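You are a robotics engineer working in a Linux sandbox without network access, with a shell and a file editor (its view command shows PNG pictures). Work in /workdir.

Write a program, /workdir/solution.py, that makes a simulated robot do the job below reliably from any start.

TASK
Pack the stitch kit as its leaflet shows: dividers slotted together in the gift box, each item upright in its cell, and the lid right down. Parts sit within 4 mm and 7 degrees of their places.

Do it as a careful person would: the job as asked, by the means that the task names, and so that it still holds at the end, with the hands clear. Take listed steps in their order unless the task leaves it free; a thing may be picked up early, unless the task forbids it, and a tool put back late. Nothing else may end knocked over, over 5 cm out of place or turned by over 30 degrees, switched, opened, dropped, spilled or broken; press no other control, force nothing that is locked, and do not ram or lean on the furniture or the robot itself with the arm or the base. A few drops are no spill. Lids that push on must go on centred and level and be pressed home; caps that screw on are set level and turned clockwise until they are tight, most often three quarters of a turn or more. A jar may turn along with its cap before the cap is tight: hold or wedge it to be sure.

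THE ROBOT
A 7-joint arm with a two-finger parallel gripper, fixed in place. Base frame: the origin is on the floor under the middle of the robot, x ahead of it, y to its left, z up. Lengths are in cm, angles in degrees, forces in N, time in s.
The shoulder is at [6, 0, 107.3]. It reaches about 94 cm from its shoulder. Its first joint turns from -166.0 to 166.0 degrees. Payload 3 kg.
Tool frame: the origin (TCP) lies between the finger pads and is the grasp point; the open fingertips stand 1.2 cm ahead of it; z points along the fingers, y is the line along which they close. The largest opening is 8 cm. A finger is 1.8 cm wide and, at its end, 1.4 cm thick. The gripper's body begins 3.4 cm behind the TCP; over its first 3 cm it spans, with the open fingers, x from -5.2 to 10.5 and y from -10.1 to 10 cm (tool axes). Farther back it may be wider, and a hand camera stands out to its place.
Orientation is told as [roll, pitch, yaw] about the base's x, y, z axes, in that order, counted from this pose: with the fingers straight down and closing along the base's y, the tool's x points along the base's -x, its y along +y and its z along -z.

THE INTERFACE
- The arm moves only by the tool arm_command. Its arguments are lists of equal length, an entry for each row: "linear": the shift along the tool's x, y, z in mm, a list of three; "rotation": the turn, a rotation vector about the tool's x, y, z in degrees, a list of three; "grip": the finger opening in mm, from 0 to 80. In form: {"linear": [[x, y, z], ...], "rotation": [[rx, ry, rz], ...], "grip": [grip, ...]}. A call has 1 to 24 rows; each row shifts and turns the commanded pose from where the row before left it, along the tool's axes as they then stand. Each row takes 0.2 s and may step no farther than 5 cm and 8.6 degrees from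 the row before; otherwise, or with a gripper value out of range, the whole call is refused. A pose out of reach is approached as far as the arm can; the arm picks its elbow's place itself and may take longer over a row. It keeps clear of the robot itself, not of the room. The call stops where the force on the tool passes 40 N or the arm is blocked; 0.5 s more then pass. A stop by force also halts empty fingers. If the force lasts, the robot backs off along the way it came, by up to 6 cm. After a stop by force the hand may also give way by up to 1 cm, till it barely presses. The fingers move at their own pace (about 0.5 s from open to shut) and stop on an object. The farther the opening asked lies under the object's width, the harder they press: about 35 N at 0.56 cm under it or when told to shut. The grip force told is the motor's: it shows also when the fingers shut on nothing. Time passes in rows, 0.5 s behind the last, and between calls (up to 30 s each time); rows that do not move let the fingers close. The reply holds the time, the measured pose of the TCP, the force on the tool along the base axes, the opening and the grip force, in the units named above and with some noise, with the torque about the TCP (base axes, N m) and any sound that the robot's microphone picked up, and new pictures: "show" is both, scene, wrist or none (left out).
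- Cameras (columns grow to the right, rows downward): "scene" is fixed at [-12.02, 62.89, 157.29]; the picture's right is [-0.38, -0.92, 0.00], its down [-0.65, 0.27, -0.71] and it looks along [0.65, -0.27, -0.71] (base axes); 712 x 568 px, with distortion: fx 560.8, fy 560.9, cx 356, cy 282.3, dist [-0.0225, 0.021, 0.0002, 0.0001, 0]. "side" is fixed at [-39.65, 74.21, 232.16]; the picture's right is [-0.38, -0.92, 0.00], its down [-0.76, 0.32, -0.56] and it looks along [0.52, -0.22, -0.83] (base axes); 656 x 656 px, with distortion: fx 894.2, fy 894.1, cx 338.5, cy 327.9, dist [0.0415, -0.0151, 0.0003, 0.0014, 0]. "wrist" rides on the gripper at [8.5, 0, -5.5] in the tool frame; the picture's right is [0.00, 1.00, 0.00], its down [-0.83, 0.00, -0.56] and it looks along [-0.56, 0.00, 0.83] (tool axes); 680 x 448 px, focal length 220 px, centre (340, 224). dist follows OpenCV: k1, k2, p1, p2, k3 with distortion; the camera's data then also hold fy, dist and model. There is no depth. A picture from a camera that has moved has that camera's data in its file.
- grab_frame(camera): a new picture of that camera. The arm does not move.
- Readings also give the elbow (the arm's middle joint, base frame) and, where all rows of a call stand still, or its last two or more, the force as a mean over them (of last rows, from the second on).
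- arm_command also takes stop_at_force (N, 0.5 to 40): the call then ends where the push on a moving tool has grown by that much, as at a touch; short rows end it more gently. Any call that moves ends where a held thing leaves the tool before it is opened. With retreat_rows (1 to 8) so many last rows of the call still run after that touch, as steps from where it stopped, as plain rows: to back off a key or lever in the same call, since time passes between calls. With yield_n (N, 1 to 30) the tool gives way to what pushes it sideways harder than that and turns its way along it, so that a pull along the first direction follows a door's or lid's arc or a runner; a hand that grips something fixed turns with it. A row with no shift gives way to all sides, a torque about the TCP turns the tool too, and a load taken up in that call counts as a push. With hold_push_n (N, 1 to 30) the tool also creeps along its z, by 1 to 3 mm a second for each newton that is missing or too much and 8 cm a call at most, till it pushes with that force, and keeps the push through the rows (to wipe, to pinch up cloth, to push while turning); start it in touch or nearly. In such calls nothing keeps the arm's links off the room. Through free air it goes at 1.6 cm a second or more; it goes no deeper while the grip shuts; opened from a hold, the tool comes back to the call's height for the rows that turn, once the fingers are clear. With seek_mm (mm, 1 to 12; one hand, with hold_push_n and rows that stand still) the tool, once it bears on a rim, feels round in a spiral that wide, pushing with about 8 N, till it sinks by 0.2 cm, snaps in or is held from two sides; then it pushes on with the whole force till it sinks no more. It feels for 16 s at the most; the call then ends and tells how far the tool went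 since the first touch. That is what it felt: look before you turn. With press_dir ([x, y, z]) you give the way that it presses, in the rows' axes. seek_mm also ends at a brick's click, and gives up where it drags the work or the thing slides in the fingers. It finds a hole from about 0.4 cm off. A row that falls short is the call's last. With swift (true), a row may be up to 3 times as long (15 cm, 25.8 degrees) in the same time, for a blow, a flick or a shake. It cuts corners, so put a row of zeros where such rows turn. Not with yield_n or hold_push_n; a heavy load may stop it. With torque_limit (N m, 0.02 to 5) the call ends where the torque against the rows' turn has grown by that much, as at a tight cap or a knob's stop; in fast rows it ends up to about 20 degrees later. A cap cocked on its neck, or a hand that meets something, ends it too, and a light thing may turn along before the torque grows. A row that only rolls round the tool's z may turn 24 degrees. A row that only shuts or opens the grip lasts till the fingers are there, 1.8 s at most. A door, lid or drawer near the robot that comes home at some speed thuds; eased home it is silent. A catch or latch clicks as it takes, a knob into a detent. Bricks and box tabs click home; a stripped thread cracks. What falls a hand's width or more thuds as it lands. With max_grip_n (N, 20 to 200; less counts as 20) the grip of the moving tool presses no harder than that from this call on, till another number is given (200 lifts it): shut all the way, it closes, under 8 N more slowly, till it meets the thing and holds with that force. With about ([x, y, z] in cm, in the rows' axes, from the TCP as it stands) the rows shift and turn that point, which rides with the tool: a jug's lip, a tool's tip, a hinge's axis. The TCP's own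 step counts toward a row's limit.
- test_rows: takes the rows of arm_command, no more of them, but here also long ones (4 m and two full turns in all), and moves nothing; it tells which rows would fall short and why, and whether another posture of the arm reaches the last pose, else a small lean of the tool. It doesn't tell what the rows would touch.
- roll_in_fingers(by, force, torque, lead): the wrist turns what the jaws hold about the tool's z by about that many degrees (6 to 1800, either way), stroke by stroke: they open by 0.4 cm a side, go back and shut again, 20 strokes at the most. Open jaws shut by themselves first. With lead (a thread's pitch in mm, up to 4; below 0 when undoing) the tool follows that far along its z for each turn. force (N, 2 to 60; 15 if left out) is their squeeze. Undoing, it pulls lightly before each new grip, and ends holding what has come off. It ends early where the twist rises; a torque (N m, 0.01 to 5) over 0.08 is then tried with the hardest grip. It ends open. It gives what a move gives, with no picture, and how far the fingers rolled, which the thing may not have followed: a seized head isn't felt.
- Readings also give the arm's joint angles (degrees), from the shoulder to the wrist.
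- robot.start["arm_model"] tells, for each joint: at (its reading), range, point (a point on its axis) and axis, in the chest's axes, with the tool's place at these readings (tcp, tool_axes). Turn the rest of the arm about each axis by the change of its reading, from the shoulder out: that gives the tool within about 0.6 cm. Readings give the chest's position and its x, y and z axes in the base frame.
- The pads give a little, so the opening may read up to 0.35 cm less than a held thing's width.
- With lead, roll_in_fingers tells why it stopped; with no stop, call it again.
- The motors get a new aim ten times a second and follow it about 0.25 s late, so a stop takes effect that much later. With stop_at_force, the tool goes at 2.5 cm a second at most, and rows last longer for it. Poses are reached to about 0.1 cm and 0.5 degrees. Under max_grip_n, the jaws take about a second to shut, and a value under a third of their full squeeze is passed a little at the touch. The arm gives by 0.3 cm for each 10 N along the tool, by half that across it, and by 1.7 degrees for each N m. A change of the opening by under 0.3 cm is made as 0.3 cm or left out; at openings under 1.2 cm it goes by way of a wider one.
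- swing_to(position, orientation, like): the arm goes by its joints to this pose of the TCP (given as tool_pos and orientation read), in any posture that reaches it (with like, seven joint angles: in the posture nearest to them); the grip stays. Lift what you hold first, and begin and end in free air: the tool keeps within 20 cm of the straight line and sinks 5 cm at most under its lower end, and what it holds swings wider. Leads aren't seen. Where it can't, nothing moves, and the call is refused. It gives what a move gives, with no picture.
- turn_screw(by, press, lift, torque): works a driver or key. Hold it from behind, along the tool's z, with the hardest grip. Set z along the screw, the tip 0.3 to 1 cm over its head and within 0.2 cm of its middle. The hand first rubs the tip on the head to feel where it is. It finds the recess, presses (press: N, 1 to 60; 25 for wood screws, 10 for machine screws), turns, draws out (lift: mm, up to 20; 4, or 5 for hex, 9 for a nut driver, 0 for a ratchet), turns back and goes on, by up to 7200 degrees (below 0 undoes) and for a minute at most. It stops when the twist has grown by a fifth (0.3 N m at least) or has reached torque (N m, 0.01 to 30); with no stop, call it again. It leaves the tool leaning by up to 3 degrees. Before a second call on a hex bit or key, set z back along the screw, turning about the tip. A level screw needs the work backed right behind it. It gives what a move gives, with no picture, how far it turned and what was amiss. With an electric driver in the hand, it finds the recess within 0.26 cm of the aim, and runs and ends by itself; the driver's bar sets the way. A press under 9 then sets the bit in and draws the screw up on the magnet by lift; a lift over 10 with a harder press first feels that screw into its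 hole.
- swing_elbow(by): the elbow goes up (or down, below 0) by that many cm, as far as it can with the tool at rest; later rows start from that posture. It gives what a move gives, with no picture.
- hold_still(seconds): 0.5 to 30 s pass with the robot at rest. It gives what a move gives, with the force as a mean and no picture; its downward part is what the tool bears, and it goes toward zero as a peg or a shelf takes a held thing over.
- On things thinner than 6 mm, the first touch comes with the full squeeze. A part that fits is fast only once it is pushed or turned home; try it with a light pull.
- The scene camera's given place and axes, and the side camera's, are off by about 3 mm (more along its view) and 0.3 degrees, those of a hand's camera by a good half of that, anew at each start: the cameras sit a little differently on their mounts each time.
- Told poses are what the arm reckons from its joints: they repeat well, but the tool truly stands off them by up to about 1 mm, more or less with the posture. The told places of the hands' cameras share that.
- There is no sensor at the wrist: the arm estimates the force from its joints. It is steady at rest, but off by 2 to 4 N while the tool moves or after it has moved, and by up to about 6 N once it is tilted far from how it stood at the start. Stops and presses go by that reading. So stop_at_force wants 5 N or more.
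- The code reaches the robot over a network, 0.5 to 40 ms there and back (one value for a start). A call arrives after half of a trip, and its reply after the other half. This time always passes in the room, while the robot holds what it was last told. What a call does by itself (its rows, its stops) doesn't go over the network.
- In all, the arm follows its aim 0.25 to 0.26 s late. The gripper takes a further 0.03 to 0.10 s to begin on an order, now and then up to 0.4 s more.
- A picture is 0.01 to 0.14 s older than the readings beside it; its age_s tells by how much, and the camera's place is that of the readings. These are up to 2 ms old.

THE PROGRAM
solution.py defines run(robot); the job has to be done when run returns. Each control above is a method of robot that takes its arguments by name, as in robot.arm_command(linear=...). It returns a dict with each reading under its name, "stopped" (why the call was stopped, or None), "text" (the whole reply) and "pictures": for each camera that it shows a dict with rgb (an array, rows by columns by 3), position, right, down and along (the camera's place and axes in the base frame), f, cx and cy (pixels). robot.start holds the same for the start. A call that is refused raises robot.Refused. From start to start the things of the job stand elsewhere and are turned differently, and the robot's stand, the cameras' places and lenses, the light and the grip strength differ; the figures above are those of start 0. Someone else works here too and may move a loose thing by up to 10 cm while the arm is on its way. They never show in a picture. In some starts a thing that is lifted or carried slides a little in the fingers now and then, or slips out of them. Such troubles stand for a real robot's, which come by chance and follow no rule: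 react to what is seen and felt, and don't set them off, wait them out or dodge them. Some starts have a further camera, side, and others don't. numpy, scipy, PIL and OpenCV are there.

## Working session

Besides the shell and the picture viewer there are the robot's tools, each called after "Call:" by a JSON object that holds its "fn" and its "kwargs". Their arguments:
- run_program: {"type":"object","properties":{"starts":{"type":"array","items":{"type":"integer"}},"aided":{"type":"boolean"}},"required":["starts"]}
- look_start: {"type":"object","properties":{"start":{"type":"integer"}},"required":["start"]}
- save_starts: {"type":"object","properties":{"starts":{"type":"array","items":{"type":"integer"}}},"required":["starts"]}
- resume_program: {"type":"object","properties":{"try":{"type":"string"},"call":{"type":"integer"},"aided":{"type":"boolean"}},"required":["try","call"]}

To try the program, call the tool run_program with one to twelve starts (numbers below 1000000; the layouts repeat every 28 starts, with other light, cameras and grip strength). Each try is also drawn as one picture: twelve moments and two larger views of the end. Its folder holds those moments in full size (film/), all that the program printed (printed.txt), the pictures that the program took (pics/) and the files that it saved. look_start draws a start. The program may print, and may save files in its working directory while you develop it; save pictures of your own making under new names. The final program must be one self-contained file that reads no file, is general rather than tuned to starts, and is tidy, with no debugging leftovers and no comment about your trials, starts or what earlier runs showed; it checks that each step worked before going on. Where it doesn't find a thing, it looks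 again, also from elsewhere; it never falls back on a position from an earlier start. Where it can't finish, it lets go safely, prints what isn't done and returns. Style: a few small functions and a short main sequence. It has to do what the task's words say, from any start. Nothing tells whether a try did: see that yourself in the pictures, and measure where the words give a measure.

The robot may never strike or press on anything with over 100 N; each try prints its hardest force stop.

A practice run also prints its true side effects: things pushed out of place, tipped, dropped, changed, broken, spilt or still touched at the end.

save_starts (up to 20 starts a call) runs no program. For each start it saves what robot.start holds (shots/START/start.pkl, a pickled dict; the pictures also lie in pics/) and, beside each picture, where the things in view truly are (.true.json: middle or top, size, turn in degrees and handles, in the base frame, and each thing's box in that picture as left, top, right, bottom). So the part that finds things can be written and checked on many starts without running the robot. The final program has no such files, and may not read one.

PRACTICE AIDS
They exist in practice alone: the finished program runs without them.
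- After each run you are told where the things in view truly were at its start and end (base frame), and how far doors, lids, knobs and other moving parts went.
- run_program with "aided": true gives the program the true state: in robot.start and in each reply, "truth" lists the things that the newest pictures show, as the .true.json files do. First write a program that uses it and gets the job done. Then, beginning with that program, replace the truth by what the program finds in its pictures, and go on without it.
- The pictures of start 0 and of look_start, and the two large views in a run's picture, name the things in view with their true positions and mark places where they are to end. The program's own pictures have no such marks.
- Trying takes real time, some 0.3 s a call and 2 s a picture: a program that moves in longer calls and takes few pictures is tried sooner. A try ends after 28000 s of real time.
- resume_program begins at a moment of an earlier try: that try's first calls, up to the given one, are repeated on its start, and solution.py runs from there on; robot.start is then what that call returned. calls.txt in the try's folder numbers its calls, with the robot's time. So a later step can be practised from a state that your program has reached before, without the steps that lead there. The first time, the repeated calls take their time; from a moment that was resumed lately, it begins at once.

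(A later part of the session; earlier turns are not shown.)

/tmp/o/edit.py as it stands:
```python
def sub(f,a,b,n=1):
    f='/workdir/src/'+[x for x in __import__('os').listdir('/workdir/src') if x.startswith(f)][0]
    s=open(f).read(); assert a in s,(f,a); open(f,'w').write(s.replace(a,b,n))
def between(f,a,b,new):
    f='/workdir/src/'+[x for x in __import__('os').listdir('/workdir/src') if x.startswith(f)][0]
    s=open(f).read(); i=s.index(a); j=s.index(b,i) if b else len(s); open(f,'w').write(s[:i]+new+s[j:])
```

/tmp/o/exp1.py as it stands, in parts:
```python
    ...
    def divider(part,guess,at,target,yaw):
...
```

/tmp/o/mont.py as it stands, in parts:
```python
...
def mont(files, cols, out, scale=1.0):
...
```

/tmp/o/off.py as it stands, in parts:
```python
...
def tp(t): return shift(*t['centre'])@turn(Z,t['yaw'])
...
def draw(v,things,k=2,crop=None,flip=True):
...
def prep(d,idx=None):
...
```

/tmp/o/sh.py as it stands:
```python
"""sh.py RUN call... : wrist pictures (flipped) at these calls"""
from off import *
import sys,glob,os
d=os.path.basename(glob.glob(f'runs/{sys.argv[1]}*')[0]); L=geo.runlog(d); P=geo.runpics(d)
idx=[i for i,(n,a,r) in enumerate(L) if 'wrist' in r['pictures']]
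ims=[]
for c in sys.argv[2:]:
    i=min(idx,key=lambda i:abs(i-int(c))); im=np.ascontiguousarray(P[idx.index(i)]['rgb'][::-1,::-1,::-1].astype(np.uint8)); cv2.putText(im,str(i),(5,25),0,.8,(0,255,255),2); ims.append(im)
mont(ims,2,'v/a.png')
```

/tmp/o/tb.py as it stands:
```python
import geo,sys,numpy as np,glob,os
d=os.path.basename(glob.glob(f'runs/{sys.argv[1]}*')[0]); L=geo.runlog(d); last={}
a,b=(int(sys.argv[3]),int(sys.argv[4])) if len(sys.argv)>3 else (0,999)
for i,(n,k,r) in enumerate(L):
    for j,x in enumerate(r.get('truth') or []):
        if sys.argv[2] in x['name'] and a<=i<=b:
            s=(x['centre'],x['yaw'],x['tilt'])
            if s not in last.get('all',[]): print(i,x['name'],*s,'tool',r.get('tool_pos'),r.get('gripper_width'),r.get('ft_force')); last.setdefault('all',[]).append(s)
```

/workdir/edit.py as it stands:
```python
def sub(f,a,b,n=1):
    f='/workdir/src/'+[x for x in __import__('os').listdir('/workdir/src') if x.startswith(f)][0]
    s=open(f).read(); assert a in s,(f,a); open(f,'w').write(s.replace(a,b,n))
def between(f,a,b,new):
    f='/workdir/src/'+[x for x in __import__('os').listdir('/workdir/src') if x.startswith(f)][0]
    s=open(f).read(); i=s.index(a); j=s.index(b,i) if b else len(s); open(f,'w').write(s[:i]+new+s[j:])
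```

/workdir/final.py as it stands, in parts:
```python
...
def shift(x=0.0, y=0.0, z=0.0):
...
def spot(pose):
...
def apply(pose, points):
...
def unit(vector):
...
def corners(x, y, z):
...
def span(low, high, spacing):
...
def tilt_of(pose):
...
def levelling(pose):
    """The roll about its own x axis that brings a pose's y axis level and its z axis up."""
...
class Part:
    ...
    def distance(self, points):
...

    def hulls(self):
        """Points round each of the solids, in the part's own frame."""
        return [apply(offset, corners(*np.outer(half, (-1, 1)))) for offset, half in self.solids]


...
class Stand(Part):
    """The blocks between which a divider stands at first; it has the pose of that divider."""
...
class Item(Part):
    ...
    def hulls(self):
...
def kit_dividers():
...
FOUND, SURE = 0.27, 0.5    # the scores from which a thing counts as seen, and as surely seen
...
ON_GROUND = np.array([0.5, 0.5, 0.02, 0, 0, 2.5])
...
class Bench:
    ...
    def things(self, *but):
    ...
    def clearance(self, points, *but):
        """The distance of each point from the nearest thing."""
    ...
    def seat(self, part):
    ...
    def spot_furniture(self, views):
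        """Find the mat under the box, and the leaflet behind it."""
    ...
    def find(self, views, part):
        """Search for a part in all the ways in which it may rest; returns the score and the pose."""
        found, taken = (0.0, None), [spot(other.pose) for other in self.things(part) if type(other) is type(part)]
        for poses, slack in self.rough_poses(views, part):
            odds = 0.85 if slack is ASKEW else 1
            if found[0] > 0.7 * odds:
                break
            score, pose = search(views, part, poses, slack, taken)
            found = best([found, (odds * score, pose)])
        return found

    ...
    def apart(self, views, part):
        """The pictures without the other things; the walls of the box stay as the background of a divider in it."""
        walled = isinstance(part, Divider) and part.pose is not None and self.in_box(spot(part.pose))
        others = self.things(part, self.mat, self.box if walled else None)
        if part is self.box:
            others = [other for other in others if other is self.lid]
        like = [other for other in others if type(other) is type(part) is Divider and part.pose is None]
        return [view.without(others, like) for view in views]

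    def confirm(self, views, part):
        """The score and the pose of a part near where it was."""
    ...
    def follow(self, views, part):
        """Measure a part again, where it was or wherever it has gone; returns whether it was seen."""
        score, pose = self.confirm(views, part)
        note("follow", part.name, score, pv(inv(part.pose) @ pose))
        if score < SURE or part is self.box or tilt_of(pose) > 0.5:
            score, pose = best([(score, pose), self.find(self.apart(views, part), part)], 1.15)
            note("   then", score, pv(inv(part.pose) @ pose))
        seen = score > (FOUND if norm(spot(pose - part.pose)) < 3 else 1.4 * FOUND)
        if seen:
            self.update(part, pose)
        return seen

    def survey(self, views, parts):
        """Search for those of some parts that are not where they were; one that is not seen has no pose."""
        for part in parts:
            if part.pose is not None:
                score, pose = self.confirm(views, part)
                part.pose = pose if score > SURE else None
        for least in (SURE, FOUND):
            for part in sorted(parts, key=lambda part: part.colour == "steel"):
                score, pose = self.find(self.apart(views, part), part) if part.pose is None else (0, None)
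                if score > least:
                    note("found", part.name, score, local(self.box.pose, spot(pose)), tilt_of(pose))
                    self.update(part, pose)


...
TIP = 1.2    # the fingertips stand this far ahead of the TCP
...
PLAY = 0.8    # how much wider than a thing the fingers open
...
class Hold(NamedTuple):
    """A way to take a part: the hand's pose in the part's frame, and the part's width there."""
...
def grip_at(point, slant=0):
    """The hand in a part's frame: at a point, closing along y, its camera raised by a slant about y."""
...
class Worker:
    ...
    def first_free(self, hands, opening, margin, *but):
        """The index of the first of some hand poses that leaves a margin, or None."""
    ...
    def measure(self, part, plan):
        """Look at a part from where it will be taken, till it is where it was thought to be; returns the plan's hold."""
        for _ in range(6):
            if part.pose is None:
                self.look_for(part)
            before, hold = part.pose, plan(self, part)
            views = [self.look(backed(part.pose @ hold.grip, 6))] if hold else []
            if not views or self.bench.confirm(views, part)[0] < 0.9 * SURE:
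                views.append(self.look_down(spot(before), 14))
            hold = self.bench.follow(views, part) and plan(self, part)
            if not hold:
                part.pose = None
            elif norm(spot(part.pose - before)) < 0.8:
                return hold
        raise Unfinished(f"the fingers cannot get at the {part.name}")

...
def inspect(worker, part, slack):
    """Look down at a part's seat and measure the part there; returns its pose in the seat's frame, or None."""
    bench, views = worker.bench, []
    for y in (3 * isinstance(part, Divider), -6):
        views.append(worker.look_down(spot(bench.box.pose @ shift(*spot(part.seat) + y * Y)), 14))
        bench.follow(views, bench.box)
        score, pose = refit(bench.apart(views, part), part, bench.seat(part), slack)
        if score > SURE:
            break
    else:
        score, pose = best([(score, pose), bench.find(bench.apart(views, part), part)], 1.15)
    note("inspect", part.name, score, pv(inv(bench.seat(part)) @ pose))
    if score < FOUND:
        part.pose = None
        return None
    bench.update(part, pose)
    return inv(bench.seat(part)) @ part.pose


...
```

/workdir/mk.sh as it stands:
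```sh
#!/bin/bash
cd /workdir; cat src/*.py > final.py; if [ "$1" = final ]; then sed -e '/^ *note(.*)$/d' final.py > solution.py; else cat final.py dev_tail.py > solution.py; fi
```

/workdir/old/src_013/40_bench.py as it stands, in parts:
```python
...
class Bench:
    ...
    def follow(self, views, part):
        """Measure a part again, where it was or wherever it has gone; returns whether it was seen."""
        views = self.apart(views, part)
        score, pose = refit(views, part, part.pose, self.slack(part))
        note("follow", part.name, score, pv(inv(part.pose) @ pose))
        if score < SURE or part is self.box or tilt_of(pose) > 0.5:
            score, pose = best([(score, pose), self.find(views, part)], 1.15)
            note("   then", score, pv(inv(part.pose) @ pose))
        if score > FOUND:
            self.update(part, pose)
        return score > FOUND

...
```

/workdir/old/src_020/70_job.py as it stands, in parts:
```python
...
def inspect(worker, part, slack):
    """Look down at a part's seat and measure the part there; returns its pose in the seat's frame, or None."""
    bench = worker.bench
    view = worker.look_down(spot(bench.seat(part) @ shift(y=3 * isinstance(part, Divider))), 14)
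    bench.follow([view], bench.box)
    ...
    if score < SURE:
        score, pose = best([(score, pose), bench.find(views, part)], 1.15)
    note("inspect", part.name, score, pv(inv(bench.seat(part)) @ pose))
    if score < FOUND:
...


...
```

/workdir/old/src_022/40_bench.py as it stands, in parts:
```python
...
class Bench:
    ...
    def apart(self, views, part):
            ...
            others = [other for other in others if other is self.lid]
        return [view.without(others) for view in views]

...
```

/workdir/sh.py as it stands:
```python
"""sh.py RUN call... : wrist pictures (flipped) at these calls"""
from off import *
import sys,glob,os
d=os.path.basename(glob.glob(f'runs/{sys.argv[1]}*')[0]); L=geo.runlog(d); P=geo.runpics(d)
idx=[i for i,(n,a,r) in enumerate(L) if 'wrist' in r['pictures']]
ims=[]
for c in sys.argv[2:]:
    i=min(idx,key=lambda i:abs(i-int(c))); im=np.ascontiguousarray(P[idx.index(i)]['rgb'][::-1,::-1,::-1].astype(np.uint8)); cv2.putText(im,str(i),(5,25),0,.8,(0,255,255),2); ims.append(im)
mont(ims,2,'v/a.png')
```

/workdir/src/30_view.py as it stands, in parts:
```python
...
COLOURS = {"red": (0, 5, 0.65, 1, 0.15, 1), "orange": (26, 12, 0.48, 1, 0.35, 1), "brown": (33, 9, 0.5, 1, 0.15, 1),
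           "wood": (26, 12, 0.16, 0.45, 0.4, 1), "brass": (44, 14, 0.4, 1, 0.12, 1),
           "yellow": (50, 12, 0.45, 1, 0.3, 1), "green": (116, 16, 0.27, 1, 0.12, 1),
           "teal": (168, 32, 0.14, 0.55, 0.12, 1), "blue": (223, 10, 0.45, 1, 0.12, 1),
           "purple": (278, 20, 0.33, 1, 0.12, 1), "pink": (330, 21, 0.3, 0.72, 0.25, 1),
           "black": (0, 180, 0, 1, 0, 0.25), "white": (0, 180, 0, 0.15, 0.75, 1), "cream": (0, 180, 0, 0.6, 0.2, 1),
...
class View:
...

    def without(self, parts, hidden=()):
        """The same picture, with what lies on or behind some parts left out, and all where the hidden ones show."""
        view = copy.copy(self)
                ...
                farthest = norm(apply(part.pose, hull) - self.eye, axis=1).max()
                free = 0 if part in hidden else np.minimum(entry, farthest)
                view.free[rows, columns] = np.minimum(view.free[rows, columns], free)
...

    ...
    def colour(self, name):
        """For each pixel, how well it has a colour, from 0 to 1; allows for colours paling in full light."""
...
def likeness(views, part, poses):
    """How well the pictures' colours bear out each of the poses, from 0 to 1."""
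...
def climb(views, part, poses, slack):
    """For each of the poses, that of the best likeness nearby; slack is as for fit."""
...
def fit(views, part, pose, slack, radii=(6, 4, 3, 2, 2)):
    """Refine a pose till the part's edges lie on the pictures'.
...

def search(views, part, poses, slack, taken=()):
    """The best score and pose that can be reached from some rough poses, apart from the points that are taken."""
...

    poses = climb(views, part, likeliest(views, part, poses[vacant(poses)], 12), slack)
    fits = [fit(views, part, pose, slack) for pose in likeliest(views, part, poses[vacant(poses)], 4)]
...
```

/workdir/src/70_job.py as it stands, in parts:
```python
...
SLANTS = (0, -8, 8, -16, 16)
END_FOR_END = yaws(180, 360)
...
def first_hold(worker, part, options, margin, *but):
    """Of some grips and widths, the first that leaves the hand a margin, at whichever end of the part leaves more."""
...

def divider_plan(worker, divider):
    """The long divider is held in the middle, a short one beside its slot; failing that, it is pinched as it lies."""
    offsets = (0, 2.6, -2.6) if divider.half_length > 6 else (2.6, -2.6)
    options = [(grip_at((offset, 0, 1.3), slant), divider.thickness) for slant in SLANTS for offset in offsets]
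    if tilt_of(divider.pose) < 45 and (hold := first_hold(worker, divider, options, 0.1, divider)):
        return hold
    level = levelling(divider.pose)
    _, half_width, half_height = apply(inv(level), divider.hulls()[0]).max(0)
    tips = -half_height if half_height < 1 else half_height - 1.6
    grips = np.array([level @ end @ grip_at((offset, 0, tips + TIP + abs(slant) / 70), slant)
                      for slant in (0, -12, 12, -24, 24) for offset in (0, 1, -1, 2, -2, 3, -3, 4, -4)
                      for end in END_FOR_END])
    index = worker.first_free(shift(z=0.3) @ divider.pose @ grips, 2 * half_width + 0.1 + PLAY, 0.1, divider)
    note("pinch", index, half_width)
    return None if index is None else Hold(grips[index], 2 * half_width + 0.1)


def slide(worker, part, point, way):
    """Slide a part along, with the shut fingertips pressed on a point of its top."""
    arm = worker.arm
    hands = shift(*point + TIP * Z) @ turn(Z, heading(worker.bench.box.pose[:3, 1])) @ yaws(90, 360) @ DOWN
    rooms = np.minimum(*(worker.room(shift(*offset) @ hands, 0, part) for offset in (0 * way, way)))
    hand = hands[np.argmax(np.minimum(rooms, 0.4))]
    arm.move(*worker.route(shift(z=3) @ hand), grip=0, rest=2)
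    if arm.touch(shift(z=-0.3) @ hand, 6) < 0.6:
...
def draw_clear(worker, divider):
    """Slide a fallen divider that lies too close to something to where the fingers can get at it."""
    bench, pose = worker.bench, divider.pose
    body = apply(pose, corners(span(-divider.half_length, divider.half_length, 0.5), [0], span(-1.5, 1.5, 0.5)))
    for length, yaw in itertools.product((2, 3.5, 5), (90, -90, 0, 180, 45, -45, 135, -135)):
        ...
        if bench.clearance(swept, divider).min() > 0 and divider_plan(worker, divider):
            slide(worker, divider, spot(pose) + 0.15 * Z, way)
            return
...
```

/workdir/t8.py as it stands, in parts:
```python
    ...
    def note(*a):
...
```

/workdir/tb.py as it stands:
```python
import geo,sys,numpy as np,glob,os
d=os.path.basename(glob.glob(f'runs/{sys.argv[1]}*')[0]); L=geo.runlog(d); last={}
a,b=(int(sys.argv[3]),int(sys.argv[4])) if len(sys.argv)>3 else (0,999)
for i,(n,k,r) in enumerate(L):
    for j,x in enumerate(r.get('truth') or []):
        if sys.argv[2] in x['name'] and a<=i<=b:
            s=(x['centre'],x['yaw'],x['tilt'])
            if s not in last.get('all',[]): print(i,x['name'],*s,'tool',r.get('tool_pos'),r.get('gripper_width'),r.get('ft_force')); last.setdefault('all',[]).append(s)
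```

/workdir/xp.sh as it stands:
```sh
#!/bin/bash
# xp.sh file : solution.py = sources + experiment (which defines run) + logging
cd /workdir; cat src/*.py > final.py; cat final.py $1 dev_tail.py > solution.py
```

```bash
cd /workdir; export OMP_NUM_THREADS=1 OPENBLAS_NUM_THREADS=1; python - <<'E'
from edit import *
between('70','def divider_plan(worker, divider):','def slide(','''def divider_plan(worker, divider):
    """The long divider is held in the middle, a short one beside its slot; failing that, it is pinched as it lies."""
    def alone(grip, width):
        """Whether nothing else comes between the fingers."""
        jaws = corners((-0.9, 0, 0.9), span(-0.5, 0.5, 0.05) * (width + PLAY), (0, 0.7))
        return worker.bench.clearance(apply(divider.pose @ grip, jaws), divider).min() > 0

    offsets = (0, 2.6, -2.6) if divider.half_length > 6 else (2.6, -2.6)
    options = [(grip_at((offset, 0, 1.3), slant), divider.thickness) for slant in SLANTS for offset in offsets]
    if tilt_of(divider.pose) < 45 and (hold := first_hold(worker, divider, [o for o in options if alone(*o)], 0.1, divider)):
        return hold
    level = levelling(divider.pose)
    _, width, height = np.ptp(apply(inv(level), divider.hulls()[0]), axis=0) + (0, 0.1, 0)
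    tips = -height / 2 if height < 2 else height / 2 - 1.6
    grips = np.array([level @ end @ grip_at((offset, 0, tips + TIP + abs(slant) / 70), slant)
                      for slant in (0, -12, 12, -24, 24) for offset in (0, 1, -1, 2, -2, 3, -3, 4, -4)
                      for end in END_FOR_END])
    grips = grips[[alone(grip, width) for grip in grips]]
    index = worker.first_free(shift(z=0.3) @ divider.pose @ grips, width + PLAY, 0.1, divider)
    note("pinch", index, width)
    return None if index is None else Hold(grips[index], width)


''')
sub('70','''    """Slide a fallen divider that lies too close to something to where the fingers can get at it."""
    bench, pose = worker.bench, divider.pose
''','''    """Draw a divider that lies or leans too close to something to where the fingers can get at it."""
    bench, pose = worker.bench, divider.pose
    top = spot(pose @ shift(z=1.5 * np.round(1.5 * pose[2, 2]).clip(-1, 1))) + 0.15 * Z
''')
sub('70','slide(worker, divider, spot(pose) + 0.15 * Z, way)','slide(worker, divider, top + unit(way), way)')
E
grep -n "first_hold" -A9 src/70_job.py | sed -n 1,12p; ./xp.sh x_drop.py; python -c "import solution"; nohup python t8.py 021 022 > t8.out 2>&1 &
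```

```text
70:def first_hold(worker, part, options, margin, *but):
71-    """Of some grips and widths, the first that leaves the hand a margin, at whichever end of the part leaves more."""
72-    for grip, width in options:
73-        grips = END_FOR_END @ grip
74-        rooms = worker.room(part.pose @ grips, width + PLAY, *but)
75-        if rooms.max() > margin and len(seats_within_reach(worker, part, Hold(grip, width))):
76-            return Hold(grips[rooms.argmax()], width)
77-    return None
78-
79-
--
89:    if tilt_of(divider.pose) < 45 and (hold := first_hold(worker, divider, [o for o in options if alone(*o)], 0.1, divider)):
```

Call:
{"fn": "run_program", "kwargs": {"starts": [3,5], "aided": true}}

```text
start 3: the program ran to its end; ended at 285 s after 61 calls; force stops 0; side effects: none; picture: runs/027_start3/film.png
truly, at the start (base frame, cm): teal gift box middle [52.7, 45.6, 77.2], turned -45.0 degrees; long divider middle [43.1, 36.1, 76.4], turned -45.0 degrees; short divider middle [58.7, 26.9, 76.4], turned 45.0 degrees; short divider middle [62.4, 23.2, 76.4], turned 45.0 degrees; short divider middle [66.0, 19.5, 76.4], turned 45.0 degrees; short divider middle [69.7, 15.8, 76.4], turned 45.0 degrees; red thread spool middle [55.5, 30.6, 76.8], turned -112.0 degrees; yellow thread spool middle [44.0, 29.8, 76.8], turned -172.0 degrees; green thread spool middle [31.6, 72.9, 76.8], turned 47.0 degrees; blue thread spool middle [43.8, 65.6, 76.8], turned 46.0 degrees; purple thread spool middle [33.0, 49.4, 76.8], turned -151.0 degrees; black thread spool middle [38.0, 70.9, 76.8], turned -90.0 degrees; pink bead pot middle [24.9, 69.4, 76.7], turned -133.0 degrees; brass thimble middle [37.1, 78.5, 76.0], turned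 115.0 degrees; orange tape measure middle [17.7, 66.4, 75.7], turned 80.0 degrees; silver pin tin middle [36.0, 37.4, 75.7], turned 124.0 degrees
truly, at the end (base frame, cm): teal gift box middle [52.2, 46.1, 77.2], turned -45.0 degrees; long divider middle [52.1, 46.2, 76.8], turned -45.0 degrees; short divider middle [57.8, 34.4, 78.7], turned 56.0 degrees; short divider middle [62.4, 23.2, 76.4], turned 45.0 degrees; short divider middle [66.0, 19.5, 76.4], turned 45.0 degrees; short divider middle [69.7, 15.8, 76.4], turned 45.0 degrees; red thread spool middle [55.5, 30.6, 76.8], turned -112.0 degrees; yellow thread spool middle [44.0, 29.8, 76.8], turned -172.0 degrees; green thread spool middle [31.6, 72.9, 76.8], turned 47.0 degrees; blue thread spool middle [43.8, 65.6, 76.8], turned 46.0 degrees; purple thread spool middle [33.0, 49.4, 76.8], turned -151.0 degrees; black thread spool middle [38.0, 70.9, 76.8], turned -90.0 degrees; pink bead pot middle [24.9, 69.4, 76.7], turned -133.0 degrees; brass thimble middle [37.1, 78.5, 76.0], turned 115.0 degrees; orange tape measure middle [17.7, 66.4, 75.7], turned 80.0 degrees; silver pin tin middle [36.0, 37.4, 75.7], turned 124.0 degrees
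the fingers cannot get at the short divider

start 5: the program ran to its end; ended at 284 s after 103 calls; force stops 0; side effects: none; picture: runs/027_start5/film.png
truly, at the start (base frame, cm): teal gift box middle [56.2, 42.1, 77.2], turned -45.0 degrees; long divider middle [46.7, 32.5, 76.4], turned -45.0 degrees; short divider middle [62.2, 23.3, 76.4], turned 45.0 degrees; short divider middle [65.9, 19.7, 76.4], turned 45.0 degrees; short divider middle [69.6, 16.0, 76.4], turned 45.0 degrees; short divider middle [73.3, 12.3, 76.4], turned 45.0 degrees; red thread spool middle [22.1, 62.1, 76.8], turned -28.0 degrees; yellow thread spool middle [33.2, 56.9, 76.8], turned -81.0 degrees; green thread spool middle [16.9, 55.6, 76.8], turned -128.0 degrees; blue thread spool middle [37.3, 65.5, 76.8], turned -23.0 degrees; purple thread spool middle [33.2, 39.5, 76.8], turned 111.0 degrees; black thread spool middle [29.0, 67.0, 76.8], turned 154.0 degrees; pink bead pot middle [42.4, 69.9, 76.7], turned -97.0 degrees; brass thimble middle [34.7, 33.5, 74.8], turned -47.0 degrees; orange tape measure middle [33.9, 73.8, 75.7], turned -11.0 degrees; silver pin tin middle [50.4, 35.0, 75.7], turned 151.0 degrees
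truly, at the end (base frame, cm): teal gift box middle [56.3, 42.3, 77.2], turned -46.0 degrees; long divider middle [56.3, 42.4, 76.8], turned -46.0 degrees; short divider middle [60.8, 37.7, 76.8], turned 44.0 degrees; short divider middle [51.8, 47.0, 76.8], turned 44.0 degrees; short divider middle [54.7, 43.9, 76.8], turned 44.0 degrees; short divider middle [57.7, 40.8, 76.8], turned 44.0 degrees; red thread spool middle [22.1, 62.1, 76.8], turned -28.0 degrees; yellow thread spool middle [33.2, 56.9, 76.8], turned -81.0 degrees; green thread spool middle [16.9, 55.7, 76.8], turned -128.0 degrees; blue thread spool middle [37.3, 65.5, 76.8], turned -23.0 degrees; purple thread spool middle [33.2, 39.5, 76.8], turned 111.0 degrees; black thread spool middle [29.0, 67.0, 76.8], turned 154.0 degrees; pink bead pot middle [42.4, 69.9, 76.7], turned -97.0 degrees; brass thimble middle [34.7, 33.5, 74.8], turned -47.0 degrees; orange tape measure middle [33.9, 73.8, 75.7], turned -11.0 degrees; silver pin tin middle [50.4, 35.0, 75.7], turned 151.0 degrees
dividers ok
```

```bash
cd /workdir; export OMP_NUM_THREADS=1; python summ.py 027 | cut -c1-190; python tb.py 027_start3 short 28 70; python sh.py 027_start3 34 35 36 38; cat t8.out
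```

```text
== 027_start3 62 calls the fingers cannot get at the short divider
 [17] follow gift box 0.65 [-0.8 -0.06 0.01 0 0 -0.19]
 [17] then 0.65 [-0.8 -0.06 0.01 0 0 -0.19]
 [18]   truth: teal gift box moved [-0.5  0.6  0. ] tilt 0 yaw -45.0
 [31] DROPPED 3
 [31] LOST short divider
 [37] found short divider 0.41 [12.35 -4.25 -0.79] 31.95
 [40] then 0.37 [ 6.84 17.96 -9.23 57.69 -18.09 160.51]
 [46] found short divider 0.46 [12.36 -4.28 -0.78] 32.12
 [47] follow short divider 0.45 [ 0.83 -0.01 0.1 -0.27 -1.78 0.48]
 [47] then 0.54 [ 5.31 8.91 -5.41 18.24 -27.55 153.67]
 [47] pinch 1 2.18
 [47] pinch 1 2.18
 [49] then 0.38 [ 0.48 7.3 -5.13 -20.47 -45.1 -170.12]
 [51] follow short divider 0.29 [ -0.06 1.28 -0.52 -175.62 1.28 4.77]
 [51] then 0.48 [ -0.39 -8.45 -0.08 -6.88 76.26 160.38]
 [51] pinch 0 2.36
 [51] pinch 0 2.36
 [53] follow short divider 0.13 [ 0.52 0.12 -0.43 9.13 0.86 -0.26]
 [53] then 0.45 [-10.57 -20.97 -20.26 35.32 -31.79 84.99]
 [53] pinch None 0.40
 [59] found short divider 0.39 [12.35 -4.27 -0.77] 31.89
 [61] follow short divider 0.32 [ 0.79 -0.01 0.21 179.22 0.76 -0.33]
 [61] then 0.39 [ 7.42 16.85 -6.86 77.91 -55.09 141.85]
 [61] pinch 1 2.68
== 027_start5 104 calls dividers ok
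 [9] found thimble 0.71 [-26.27 -5.64 -3.69] 93.29 ERR 23.2 truetilt 96
 [10] follow long divider 0.46 [ 0.63 -0.04 0.01 0 0 0.25]
 [10] then 0.46 [ 0.63 -0.04 0.01 0 0 0.25]
 [13]   truth: in hand long divider off [ 0.61 -0.02  0.07] tilt 1
 [14]   truth: in hand long divider off [0.64 0.02 0.06] tilt 1
 [15]   truth: in hand long divider off [0.64 0.02 0.11] tilt 0
 [16]   truth: in hand long divider off [ 0.7  -0.06  0.14] tilt 0
 [17]   truth: in hand long divider off [0.66 0.   0.09] tilt 0
 [18]   truth: in hand long divider off [0.64 0.01 0.03] tilt 0
 [19]   truth: in hand long divider off [ 0.66 -0.05  0.09] tilt 0
 [20]   truth: in hand long divider off [ 0.69 -0.04  0.08] tilt 0
 [30] DROPPED 2
 [30] LOST short divider
 [36] found thimble 0.63 [ -8.69 -21.37 -4.65] 94.70
28 short divider [58.7, 26.9, 76.4] 45.0 0 tool [60.54, 28.68, 77.7] 0.23 [2.6, 0.0, 2.7]
28 short divider [62.4, 23.2, 76.4] 45.0 0 tool [60.54, 28.68, 77.7] 0.23 [2.6, 0.0, 2.7]
28 short divider [66.0, 19.5, 76.4] 45.0 0 tool [60.54, 28.68, 77.7] 0.23 [2.6, 0.0, 2.7]
28 short divider [69.7, 15.8, 76.4] 45.0 0 tool [60.54, 28.68, 77.7] 0.23 [2.6, 0.0, 2.7]
29 short divider [58.7, 26.8, 79.9] 45.0 0 tool [60.5, 28.67, 81.13] 0.23 [1.9, 0.0, 0.0]
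30 short divider [57.8, 34.4, 78.7] 56.0 31 tool [57.75, 43.92, 83.68] 1.44 [-0.5, -0.2, 0.3]
```

View /workdir/v/a.png

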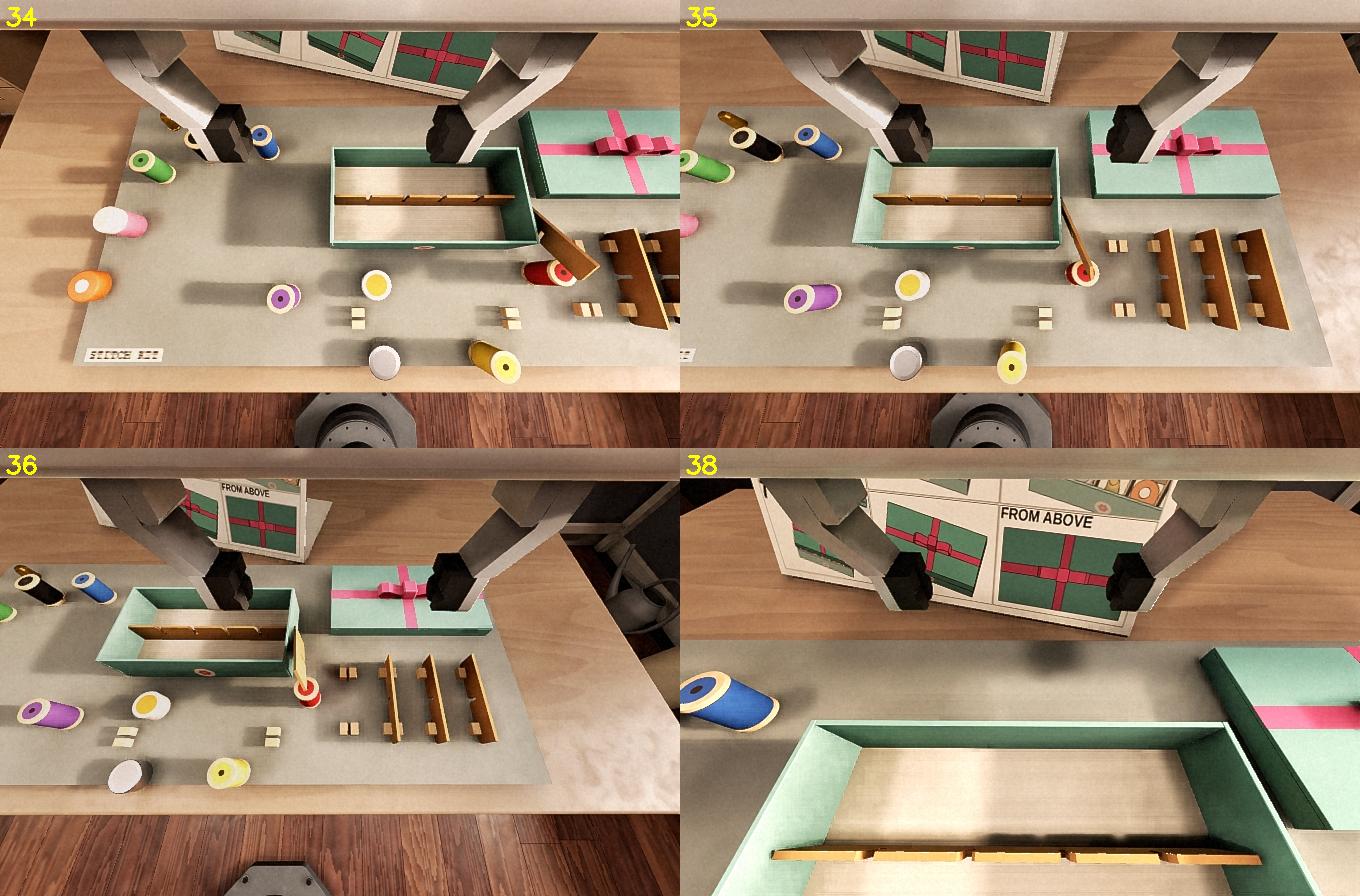

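```bash
cd /workdir; ps aux | grep -c "t8.py"; ps aux | grep t8.py | head; grep -n "found\|follow\|then\|held" runs/027_start5/notes.txt | head -32; grep found runs/026_start5/notes.txt | head -17; grep -h "^\[9\] box" runs/02[67]_start5/notes.txt
```

```text
4
agent     8563  0.0  0.0   4320  2668 ?        S    04:31   0:00 grep t8.py
4:[9] found long divider 0.51 [  0.06 -13.5   -3.08] 0.00
5:[9] found short divider 0.81 [27.99 -8.99 -3.1 ] 0.00
6:[9] found short divider 0.79 [33.17 -8.99 -3.11] 0.00
7:[9] found short divider 0.74 [22.77 -8.97 -3.1 ] 0.00
8:[9] found short divider 0.73 [17.54 -8.98 -3.08] 0.00
9:[9] found lid 0.84 [26.5   7.04 -2.72] 0.00
10:[9] found purple spool 0.66 [-14.34 -18.14  -2.62] 0.00
11:[9] found blue spool 0.72 [-29.99   3.14  -2.57] 0.00
12:[9] found green spool 0.68 [-37.32 -18.24  -2.59] 0.00
13:[9] found yellow spool 0.80 [-26.77  -5.83  -2.58] 0.00
14:[9] found red spool 0.72 [-38.26 -10.04  -2.61] 0.00
15:[9] found tape measure 0.78 [-38.23   6.57  -3.69] 0.00
16:[9] found thimble 0.71 [-26.27  -5.64  -3.69] 93.29
17:[9] found bead pot 0.83 [-29.5    9.82  -2.64] 0.00
18:[9] found black spool 0.68 [-36.89  -1.62  -2.62] 0.00
19:[9] found white tin 0.74 [-23.74 -17.52  -3.66] 0.00
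20:[9] found pin tin 0.63 [ 0.93 -9.06 -3.77] 0.00
21:[10] follow long divider 0.46 [ 0.63 -0.04  0.01 -0.    0.    0.25]
22:[10]    then 0.46 [ 0.63 -0.04  0.01 -0.    0.    0.25]
25:[15] held long divider 0.27 0.35 [-0.4  -0.02 -0.    0.   -0.14  0.14] 
26:[15] follow gift box 0.80 [ 0.07 -0.04  0.01 -0.   -0.    0.22]
27:[15]    then 0.80 [ 0.07 -0.04  0.01 -0.   -0.    0.22]
28:[17] held long divider 0.27 0.34 [-0.14  0.01  0.   -0.   -0.02  0.05] 
29:[17] follow gift box 0.74 [ 0.    0.06  0.02  0.   -0.   -0.57]
30:[17]    then 0.74 [ 0.    0.06  0.02  0.   -0.   -0.57]
32:[23] follow gift box 0.75 [-0.14  0.02  0.01  0.   -0.   -0.07]
33:[23]    then 0.75 [-0.14  0.02  0.01  0.   -0.   -0.07]
35:[24] follow short divider 0.57 [-0.01  0.03  0.   -0.    0.   -0.  ]
40:[36] follow gift box 0.80 [-0.08  0.01 -0.    0.    0.   -0.11]
41:[36]    then 0.80 [-0.08  0.01 -0.    0.    0.   -0.11]
42:[36] found short divider 0.70 [14.07 -5.93 -3.07] 0.00
43:[36] found thimble 0.63 [ -8.69 -21.37  -4.65] 94.70
[9] found short divider 0.80 [27.99 -8.99 -3.13] 0.00
[9] found short divider 0.79 [33.18 -9.   -3.14] 0.00
[9] found short divider 0.76 [22.74 -8.98 -3.08] 0.00
[9] found short divider 0.73 [17.53 -8.99 -3.07] 0.00
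[9] found long divider 0.50 [  0.05 -13.49  -3.1 ] 0.00
[9] found lid 0.85 [26.51  7.01 -2.73] 0.00
[9] found purple spool 0.66 [-14.35 -18.11  -2.62] 0.00
[9] found blue spool 0.72 [-29.98   3.18  -2.57] 0.00
[9] found green spool 0.67 [-37.34 -18.19  -2.61] 0.00
[9] found yellow spool 0.79 [-26.77  -5.79  -2.59] 0.00
[9] found red spool 0.73 [-38.27  -9.99  -2.61] 0.00
[9] found tape measure 0.80 [-38.19   6.61  -3.67] 0.00
[9] found thimble 0.59 [ -9.05 -21.24  -4.64] 94.21
[9] found bead pot 0.84 [-29.48   9.85  -2.64] 0.00
[9] found black spool 0.68 [-36.88  -1.58  -2.61] 0.00
[9] found white tin 0.73 [-23.75 -17.48  -3.66] 0.00
[9] found pin tin 0.63 [ 0.93 -9.03 -3.77] 0.00
[9] box [ 56.2   42.15  79.55   0.     0.   -44.94] mat [ 0.01 -1.49 -4.6   0.    0.   -0.04] [40. 17.] leaflet [-3.38 23.22 -5.5   0.    0.   -6.69] [1.   1.   1.13]
[9] box [ 56.21  42.15  79.55   0.     0.   -44.99] mat [ 0.  -1.5 -4.6  0.   0.   0. ] [40. 17.] leaflet [-3.21 23.31 -5.5   0.    0.   -6.23] [1.   1.01 1.14]
```

```bash
cd /workdir; export OMP_NUM_THREADS=1; cat > t41.py <<'E'
from off import *
ims=[]
for d in ('027_start5','026_start5'):
  for col in ((44, 7, 0.32, 1, 0.72, 1),(51, 14, 0.29, 1, 0.75, 1)):
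    S.COLOURS['lit brown']=col
    V,T,views,b=prep(d)
    v=V[10]; dv=kit_dividers()[0]; p=tp(T[1]); dv.pose=p; st=Stand(dv); vs=[v.without([st])]
    print(d,col[0],[(x,round(r[0],2),round(float((inv(p)@r[1])[0,3]),2),round(float(likeness(vs,dv,r[1][None])[0]),2)) for x in (0,-.8,-.3,.3,.8) for r in [fit(vs,dv,p@shift(x),ON_GROUND)]])
    if d[:3]=='027': ims+=[draw(v,[(dv,p)],1),cv2.cvtColor(np.uint8(255*v.colour('brown'))[::-1,::-1],cv2.COLOR_GRAY2BGR)]
mont(ims,2,'v/a.png')
E
python t41.py
```

```text
027_start5 44 [(0, np.float64(0.41), -0.06, 0.53), (-0.8, np.float64(0.42), -0.14, 0.53), (-0.3, np.float64(0.42), -0.14, 0.53), (0.3, np.float64(0.45), 0.57, 0.62), (0.8, np.float64(0.45), 0.58, 0.62)]
027_start5 51 [(0, np.float64(0.41), -0.06, 0.53), (-0.8, np.float64(0.42), -0.14, 0.53), (-0.3, np.float64(0.41), -0.14, 0.53), (0.3, np.float64(0.45), 0.57, 0.61), (0.8, np.float64(0.45), 0.58, 0.61)]
026_start5 44 [(0, np.float64(0.45), -0.05, 0.54), (-0.8, np.float64(0.41), -0.29, 0.53), (-0.3, np.float64(0.45), -0.05, 0.54), (0.3, np.float64(0.45), -0.04, 0.54), (0.8, np.float64(0.45), 0.63, 0.56)]
026_start5 51 [(0, np.float64(0.44), -0.05, 0.53), (-0.8, np.float64(0.4), -0.29, 0.53), (-0.3, np.float64(0.44), -0.05, 0.53), (0.3, np.float64(0.44), -0.04, 0.53), (0.8, np.float64(0.44), 0.63, 0.55)]
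```

View /workdir/v/a.png

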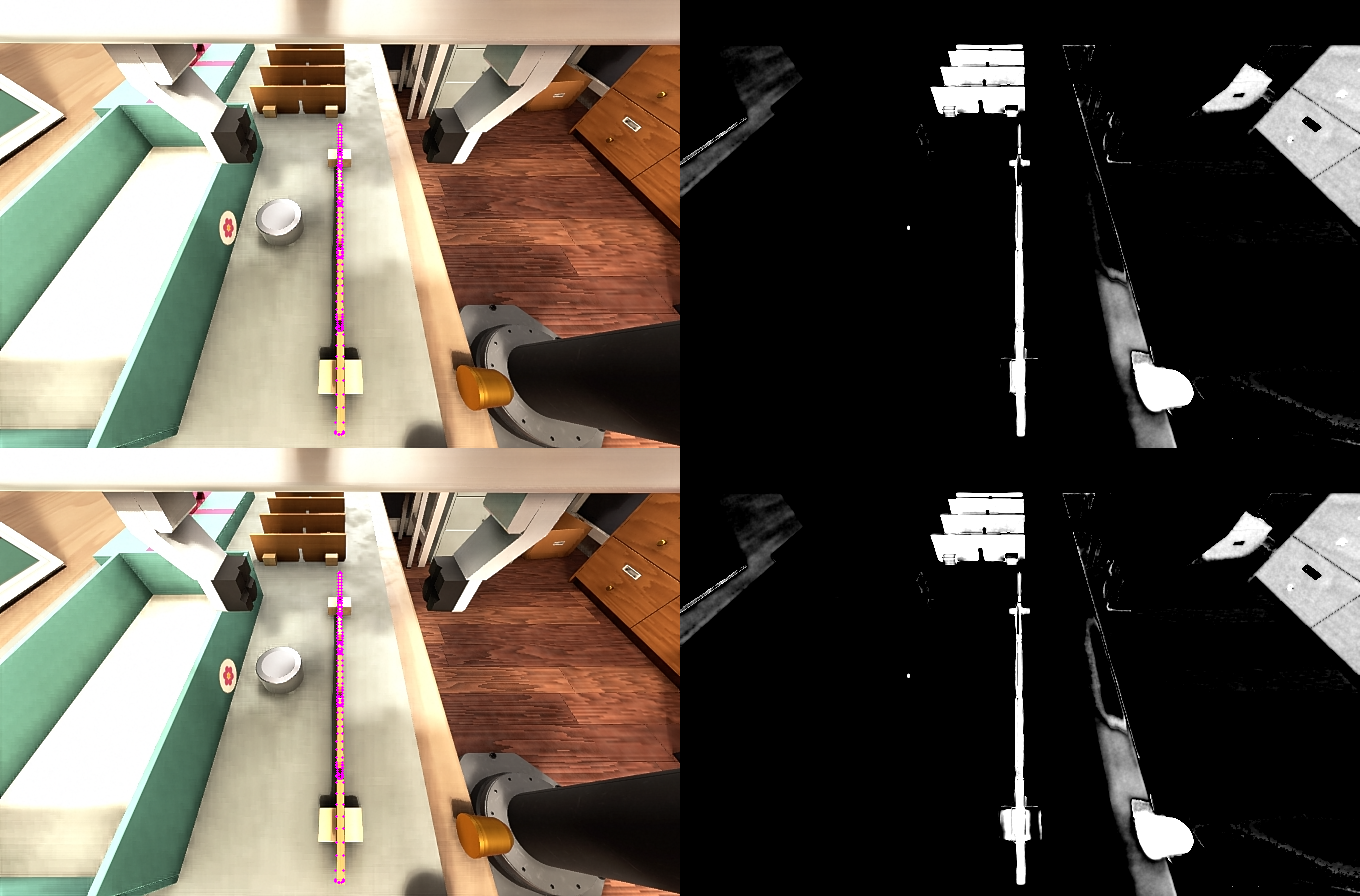

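```bash
cd /workdir; for d in runs/02[0-7]_*; do grep -m1 "follow long" $d/notes.txt | awk '{printf "%s/%s%s ", $5,$6,$7}'; done; echo; for d in runs/02[0-7]_*; do grep -m1 "follow short" $d/notes.txt | awk '{printf "%s/%s%s ", $5,$6,$7}'; done; echo; cat t8.out | cut -c1-220
```

```text
0.52/[0.03 0.52/[0.02 0.50/[0.01 0.53/[0.03 0.53/[0.01 0.52/[-0.04-0.02 0.50/[-0.01-0.02 0.47/[-0.-0.02 0.64/[0.02 0.50/[0.02 0.53/[-0.050.02 0.49/[0.01 0.50/[-0.040.01 0.52/[0.1 0.54/[-0.040.03 0.52/[-0.01-0.01 0.51/[0.04 0.54/[0. 0.49/[-0.04-0.05 0.61/[0.02 0.52/[0.03 0.55/[-0.050.03 0.51/[0.08 0.64/[0.07 0.52/[0.06 0.46/[-0.07-0.09 0.49/[-0.060.09 0.50/[-0.080.06 0.60/[0.1 0.63/[0.05 0.61/[0.02 0.53/[0.05 0.53/[0.01 0.48/[-0.02-0.02 0.68/[-0.16-0.03 0.50/[0.08 0.50/[-0.050.03 0.51/[-0.-0.03 0.48/[0.04 0.45/[-0.-0.03 0.48/[-0.06-0.09 0.46/[0.03 0.46/[0.63 
0.55/[0.05 0.62/[0.01 0.58/[0.03 0.60/[-0.0.06 0.59/[0.01 0.58/[0.05 0.56/[0.04 0.50/[0. 0.64/[0.04 0.55/[-0.010.07 0.63/[-0.010.08 0.58/[-0.05-0.07 0.62/[-0.03-0.08 0.63/[0.1 0.58/[0.05 0.63/[0.02 0.52/[-0.07-0.06 0.60/[0.09 0.58/[0.15 0.61/[0.03 0.60/[-0.020. 0.61/[0.03 0.58/[-0.05-0.03 0.60/[-0.040.06 0.62/[0.07 0.55/[0.09 0.59/[0. 0.53/[-0.02-0.05 0.62/[0.04 0.56/[-0.04-0.01 0.58/[-0.070.02 0.63/[0.05 0.63/[0.04 0.58/[-0.020.02 0.63/[0.03 0.60/[0.09 0.62/[-0.010.07 0.62/[-0.01-0. 0.54/[0.05 0.58/[0. 0.59/[-0.060.07 0.57/[0.02 0.57/[-0.010.03 
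```

```bash
cd /workdir; export OMP_NUM_THREADS=1; python - <<'E'
from edit import *
sub('30','def without(self, parts, hidden=()):','def without(self, parts, wholly=False):')
sub('30','"""The same picture, with what lies on or behind some parts left out, and all where the hidden ones show."""','"""The same picture, with what lies on or behind some parts left out; wholly, also what lies before them."""')
sub('30','free = 0 if part in hidden else np.minimum(entry, farthest)','free = 0 if wholly else np.minimum(entry, farthest)')
between('30','def search(views','    poses = climb(','''def search(views, part, poses, slack, others=()):
    """The best score and pose that can be reached from some rough poses, without taking the place of some others."""
    def vacant(poses):
        return ~np.any([np.zeros(poses.shape[:-2]), *(part.overlaps(poses, other) for other in others)], axis=0)

''')
sub('20','''    def hulls(self):
        """Points round each''','''    def overlaps(self, poses, other):
        """For each of some poses, whether the part would be where another of its kind is."""
        return norm(spot(poses - other.pose), axis=-1) < 1.2

    def hulls(self):
        """Points round each''')
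sub('20','''    def hulls(self):
        return [np.concatenate([self.ring''','''    def overlaps(self, poses, other):
        return other.distance(spot(poses)) < min(self.radius, self.half_height) - 0.45

    def hulls(self):
        return [np.concatenate([self.ring''')
sub('40','''        found, taken = (0.0, None), [spot(other.pose) for other in self.things(part) if type(other) is type(part)]
''','''        found, others = (0.0, None), [other for other in self.things(part) if type(other) is type(part)]
        views = self.apart(views, part)
        if isinstance(part, Divider):
            views = [view.without(others, wholly=True) for view in views]
''')
sub('40','search(views, part, poses, slack, taken)','search(views, part, poses, slack, others)')
sub('40','''        like = [other for other in others if type(other) is type(part) is Divider and part.pose is None]
        return [view.without(others, like) for view in views]''','''        return [view.without(others) for view in views]''')
sub('40','self.find(self.apart(views, part), part)], 1.15)','self.find(views, part)], 1.15)')
sub('40','self.find(self.apart(views, part), part) if','self.find(views, part) if')
sub('70','bench.find(bench.apart(views, part), part)','bench.find(views, part)')
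sub('60','''            if not views or self.bench.confirm(views, part)[0] < 0.9 * SURE:
''','''            score, pose = self.bench.confirm(views, part) if views else (0, before)
            if score < 0.9 * SURE or norm(spot(pose - before)) > 0.3:
''')
E
grep -n "find(" src/*.py; ./mk.sh; cat > t42.py <<'E'
from off import *
import re
d='027_start3'
V,T,views,b=prep(d)
b.spot_furniture(views); b.survey(views,b.dividers); b.stands=[Stand(x) for x in b.dividers]; b.survey(views,b.parts)
S.note=lambda *a:print(*a)
vs=[V[i] for i in range(32,38)]; b.follow(vs,b.box); b.dividers[0].pose=b.seat(b.dividers[0])
x=min(b.dividers[1:],key=lambda x:norm(spot(x.pose-b.box.pose))); x.pose=None
b.survey(vs,b.dividers); p=x.pose
print(list(V))
for ks in ([39,40],[47],[60,61]):
    x.pose=p; b.follow([V[k] for k in ks if k in V],x)
E
python t42.py; cat t8.out | cut -c1-220
```

```text
src/40_bench.py:121:    def find(self, views, part):
src/40_bench.py:161:            score, pose = best([(score, pose), self.find(views, part)], 1.15)
src/40_bench.py:176:                score, pose = self.find(views, part) if part.pose is None else (0, None)
src/70_job.py:45:        score, pose = best([(score, pose), bench.find(views, part)], 1.15)
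follow gift box 0.7587361295832427 [-0.74 -0.08 -0.05 -0.    0.   -0.19]
   then 0.7587361295832427 [-0.74 -0.08 -0.05 -0.    0.   -0.19]
found short divider 0.41667428077454344 [12.35 -4.25 -0.8 ] 31.9214150779018
[0, 3, 4, 5, 6, 7, 8, 9, 10, 15, 17, 23, 24, 25, 31, 32, 33, 34, 35, 36, 37, 38, 39, 40, 41, 42, 43, 44, 45, 46, 47, 48, 49, 50, 51, 52, 53, 54, 55, 56, 57, 58, 59, 60, 61]
follow short divider 0.2717907749565886 [ 0.76  0.03 -0.08  1.46  1.15  0.35]
   then 0.3442138826518175 [ -0.91  -0.63  -1.98  45.73  17.55 171.24]
follow short divider 0.5239210049641694 [0.79 0.01 0.23 0.26 3.4  0.36]
   then 0.5239210049641694 [0.79 0.01 0.23 0.26 3.4  0.36]
follow short divider 0.3283992700610837 [  0.81  -0.     0.2  179.34   0.64  -0.65]
   then 0.3283992700610837 [  0.81  -0.     0.2  179.34   0.64  -0.65]
021_start13 155s box [-0.05  0.15  0.04  0.07] mat [-0.06 -1.8  -0.21] [40. 17.] [0.5] bead 0.50 e0.2
021_start17 148s box [0.01 0.01 0.01 0.02] mat [-0.02 -1.48 -0.01] [40. 17.] [0.66] 
021_start21 71s box [ 0.03  0.05 -0.07 -0.09] mat [-0.04 -1.46 -0.08] [40. 17.] [0.56] pin 0.63 e0.2 t26/23
021_start22 71s box [0.01 0.04 0.04 0.08] mat [-0.06 -1.43  0.05] [40. 17.] [0.49] 
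021_start23 109s box [-0.01 -0.01  0.09  0.05] mat [-0.03 -1.5   0.04] [40. 17.] [0.58] 
021_start24 88s box [-0.06  0.05  0.06 -0.01] mat [-0.06 -1.47 -0.01] [40. 17.] [0.62] 
021_start25 114s box [ 0.02  0.07  0.04 -0.01] mat [-0.01 -1.44  0.01] [40. 17.] [0.64] yellow 0.71 e0.1 t90/90
022_start0 190s box [ 0.06 -0.02  0.02 -0.15] mat [ 0.08 -1.53 -0.08] [40. 17.] [0.6] long 0.48 e0.1
022_start1 94s box [ 0.14 -0.03  0.08  0.03] mat [ 0.1  -1.55 -0.03] [40. 17.] [0.6] tape 0.68 e0.2 t30/26
022_start2 79s box [-0.07  0.05 -0.01  0.09] mat [-0.16 -1.96  0.7 ] [40. 17.] [0.62] 
022_start3 68s box [-0.01 -0.05 -0.06  0.01] mat [-0.03 -1.59 -0.04] [40. 17.] [0.55] 
022_start4 80s box [ 0.14 -0.03 -0.   -0.06] mat [ 0.11 -1.53 -0.07] [40. 17.] [0.62] red 0.68 e0.3 t90/90; white 0.65 e0.0 t29/
022_start5 94s box [-0.03  0.04  0.07  0.01] mat [-0.03 -1.45  0.02] [40. 17.] [0.53] long 0.51 e0.1; thimble 0.58 e0.2 t95/96
022_start6 120s box [0.   0.08 0.07 0.06] mat [-0.05 -1.4   0.05] [40. 17.] [0.6] pin 0.56 e0.2 t29/29; white 0.70 e0.0 t31/
022_start7 123s box [ 0.01 -0.    0.01 -0.  ] mat [ 0.01 -1.47 -0.02] [40. 17.] [0.54] long 0.50 e0.1; tape 0.62 e0.1 t31/26; thimble 0.54 e0.1; white 0.65 e0.0 t27/
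```

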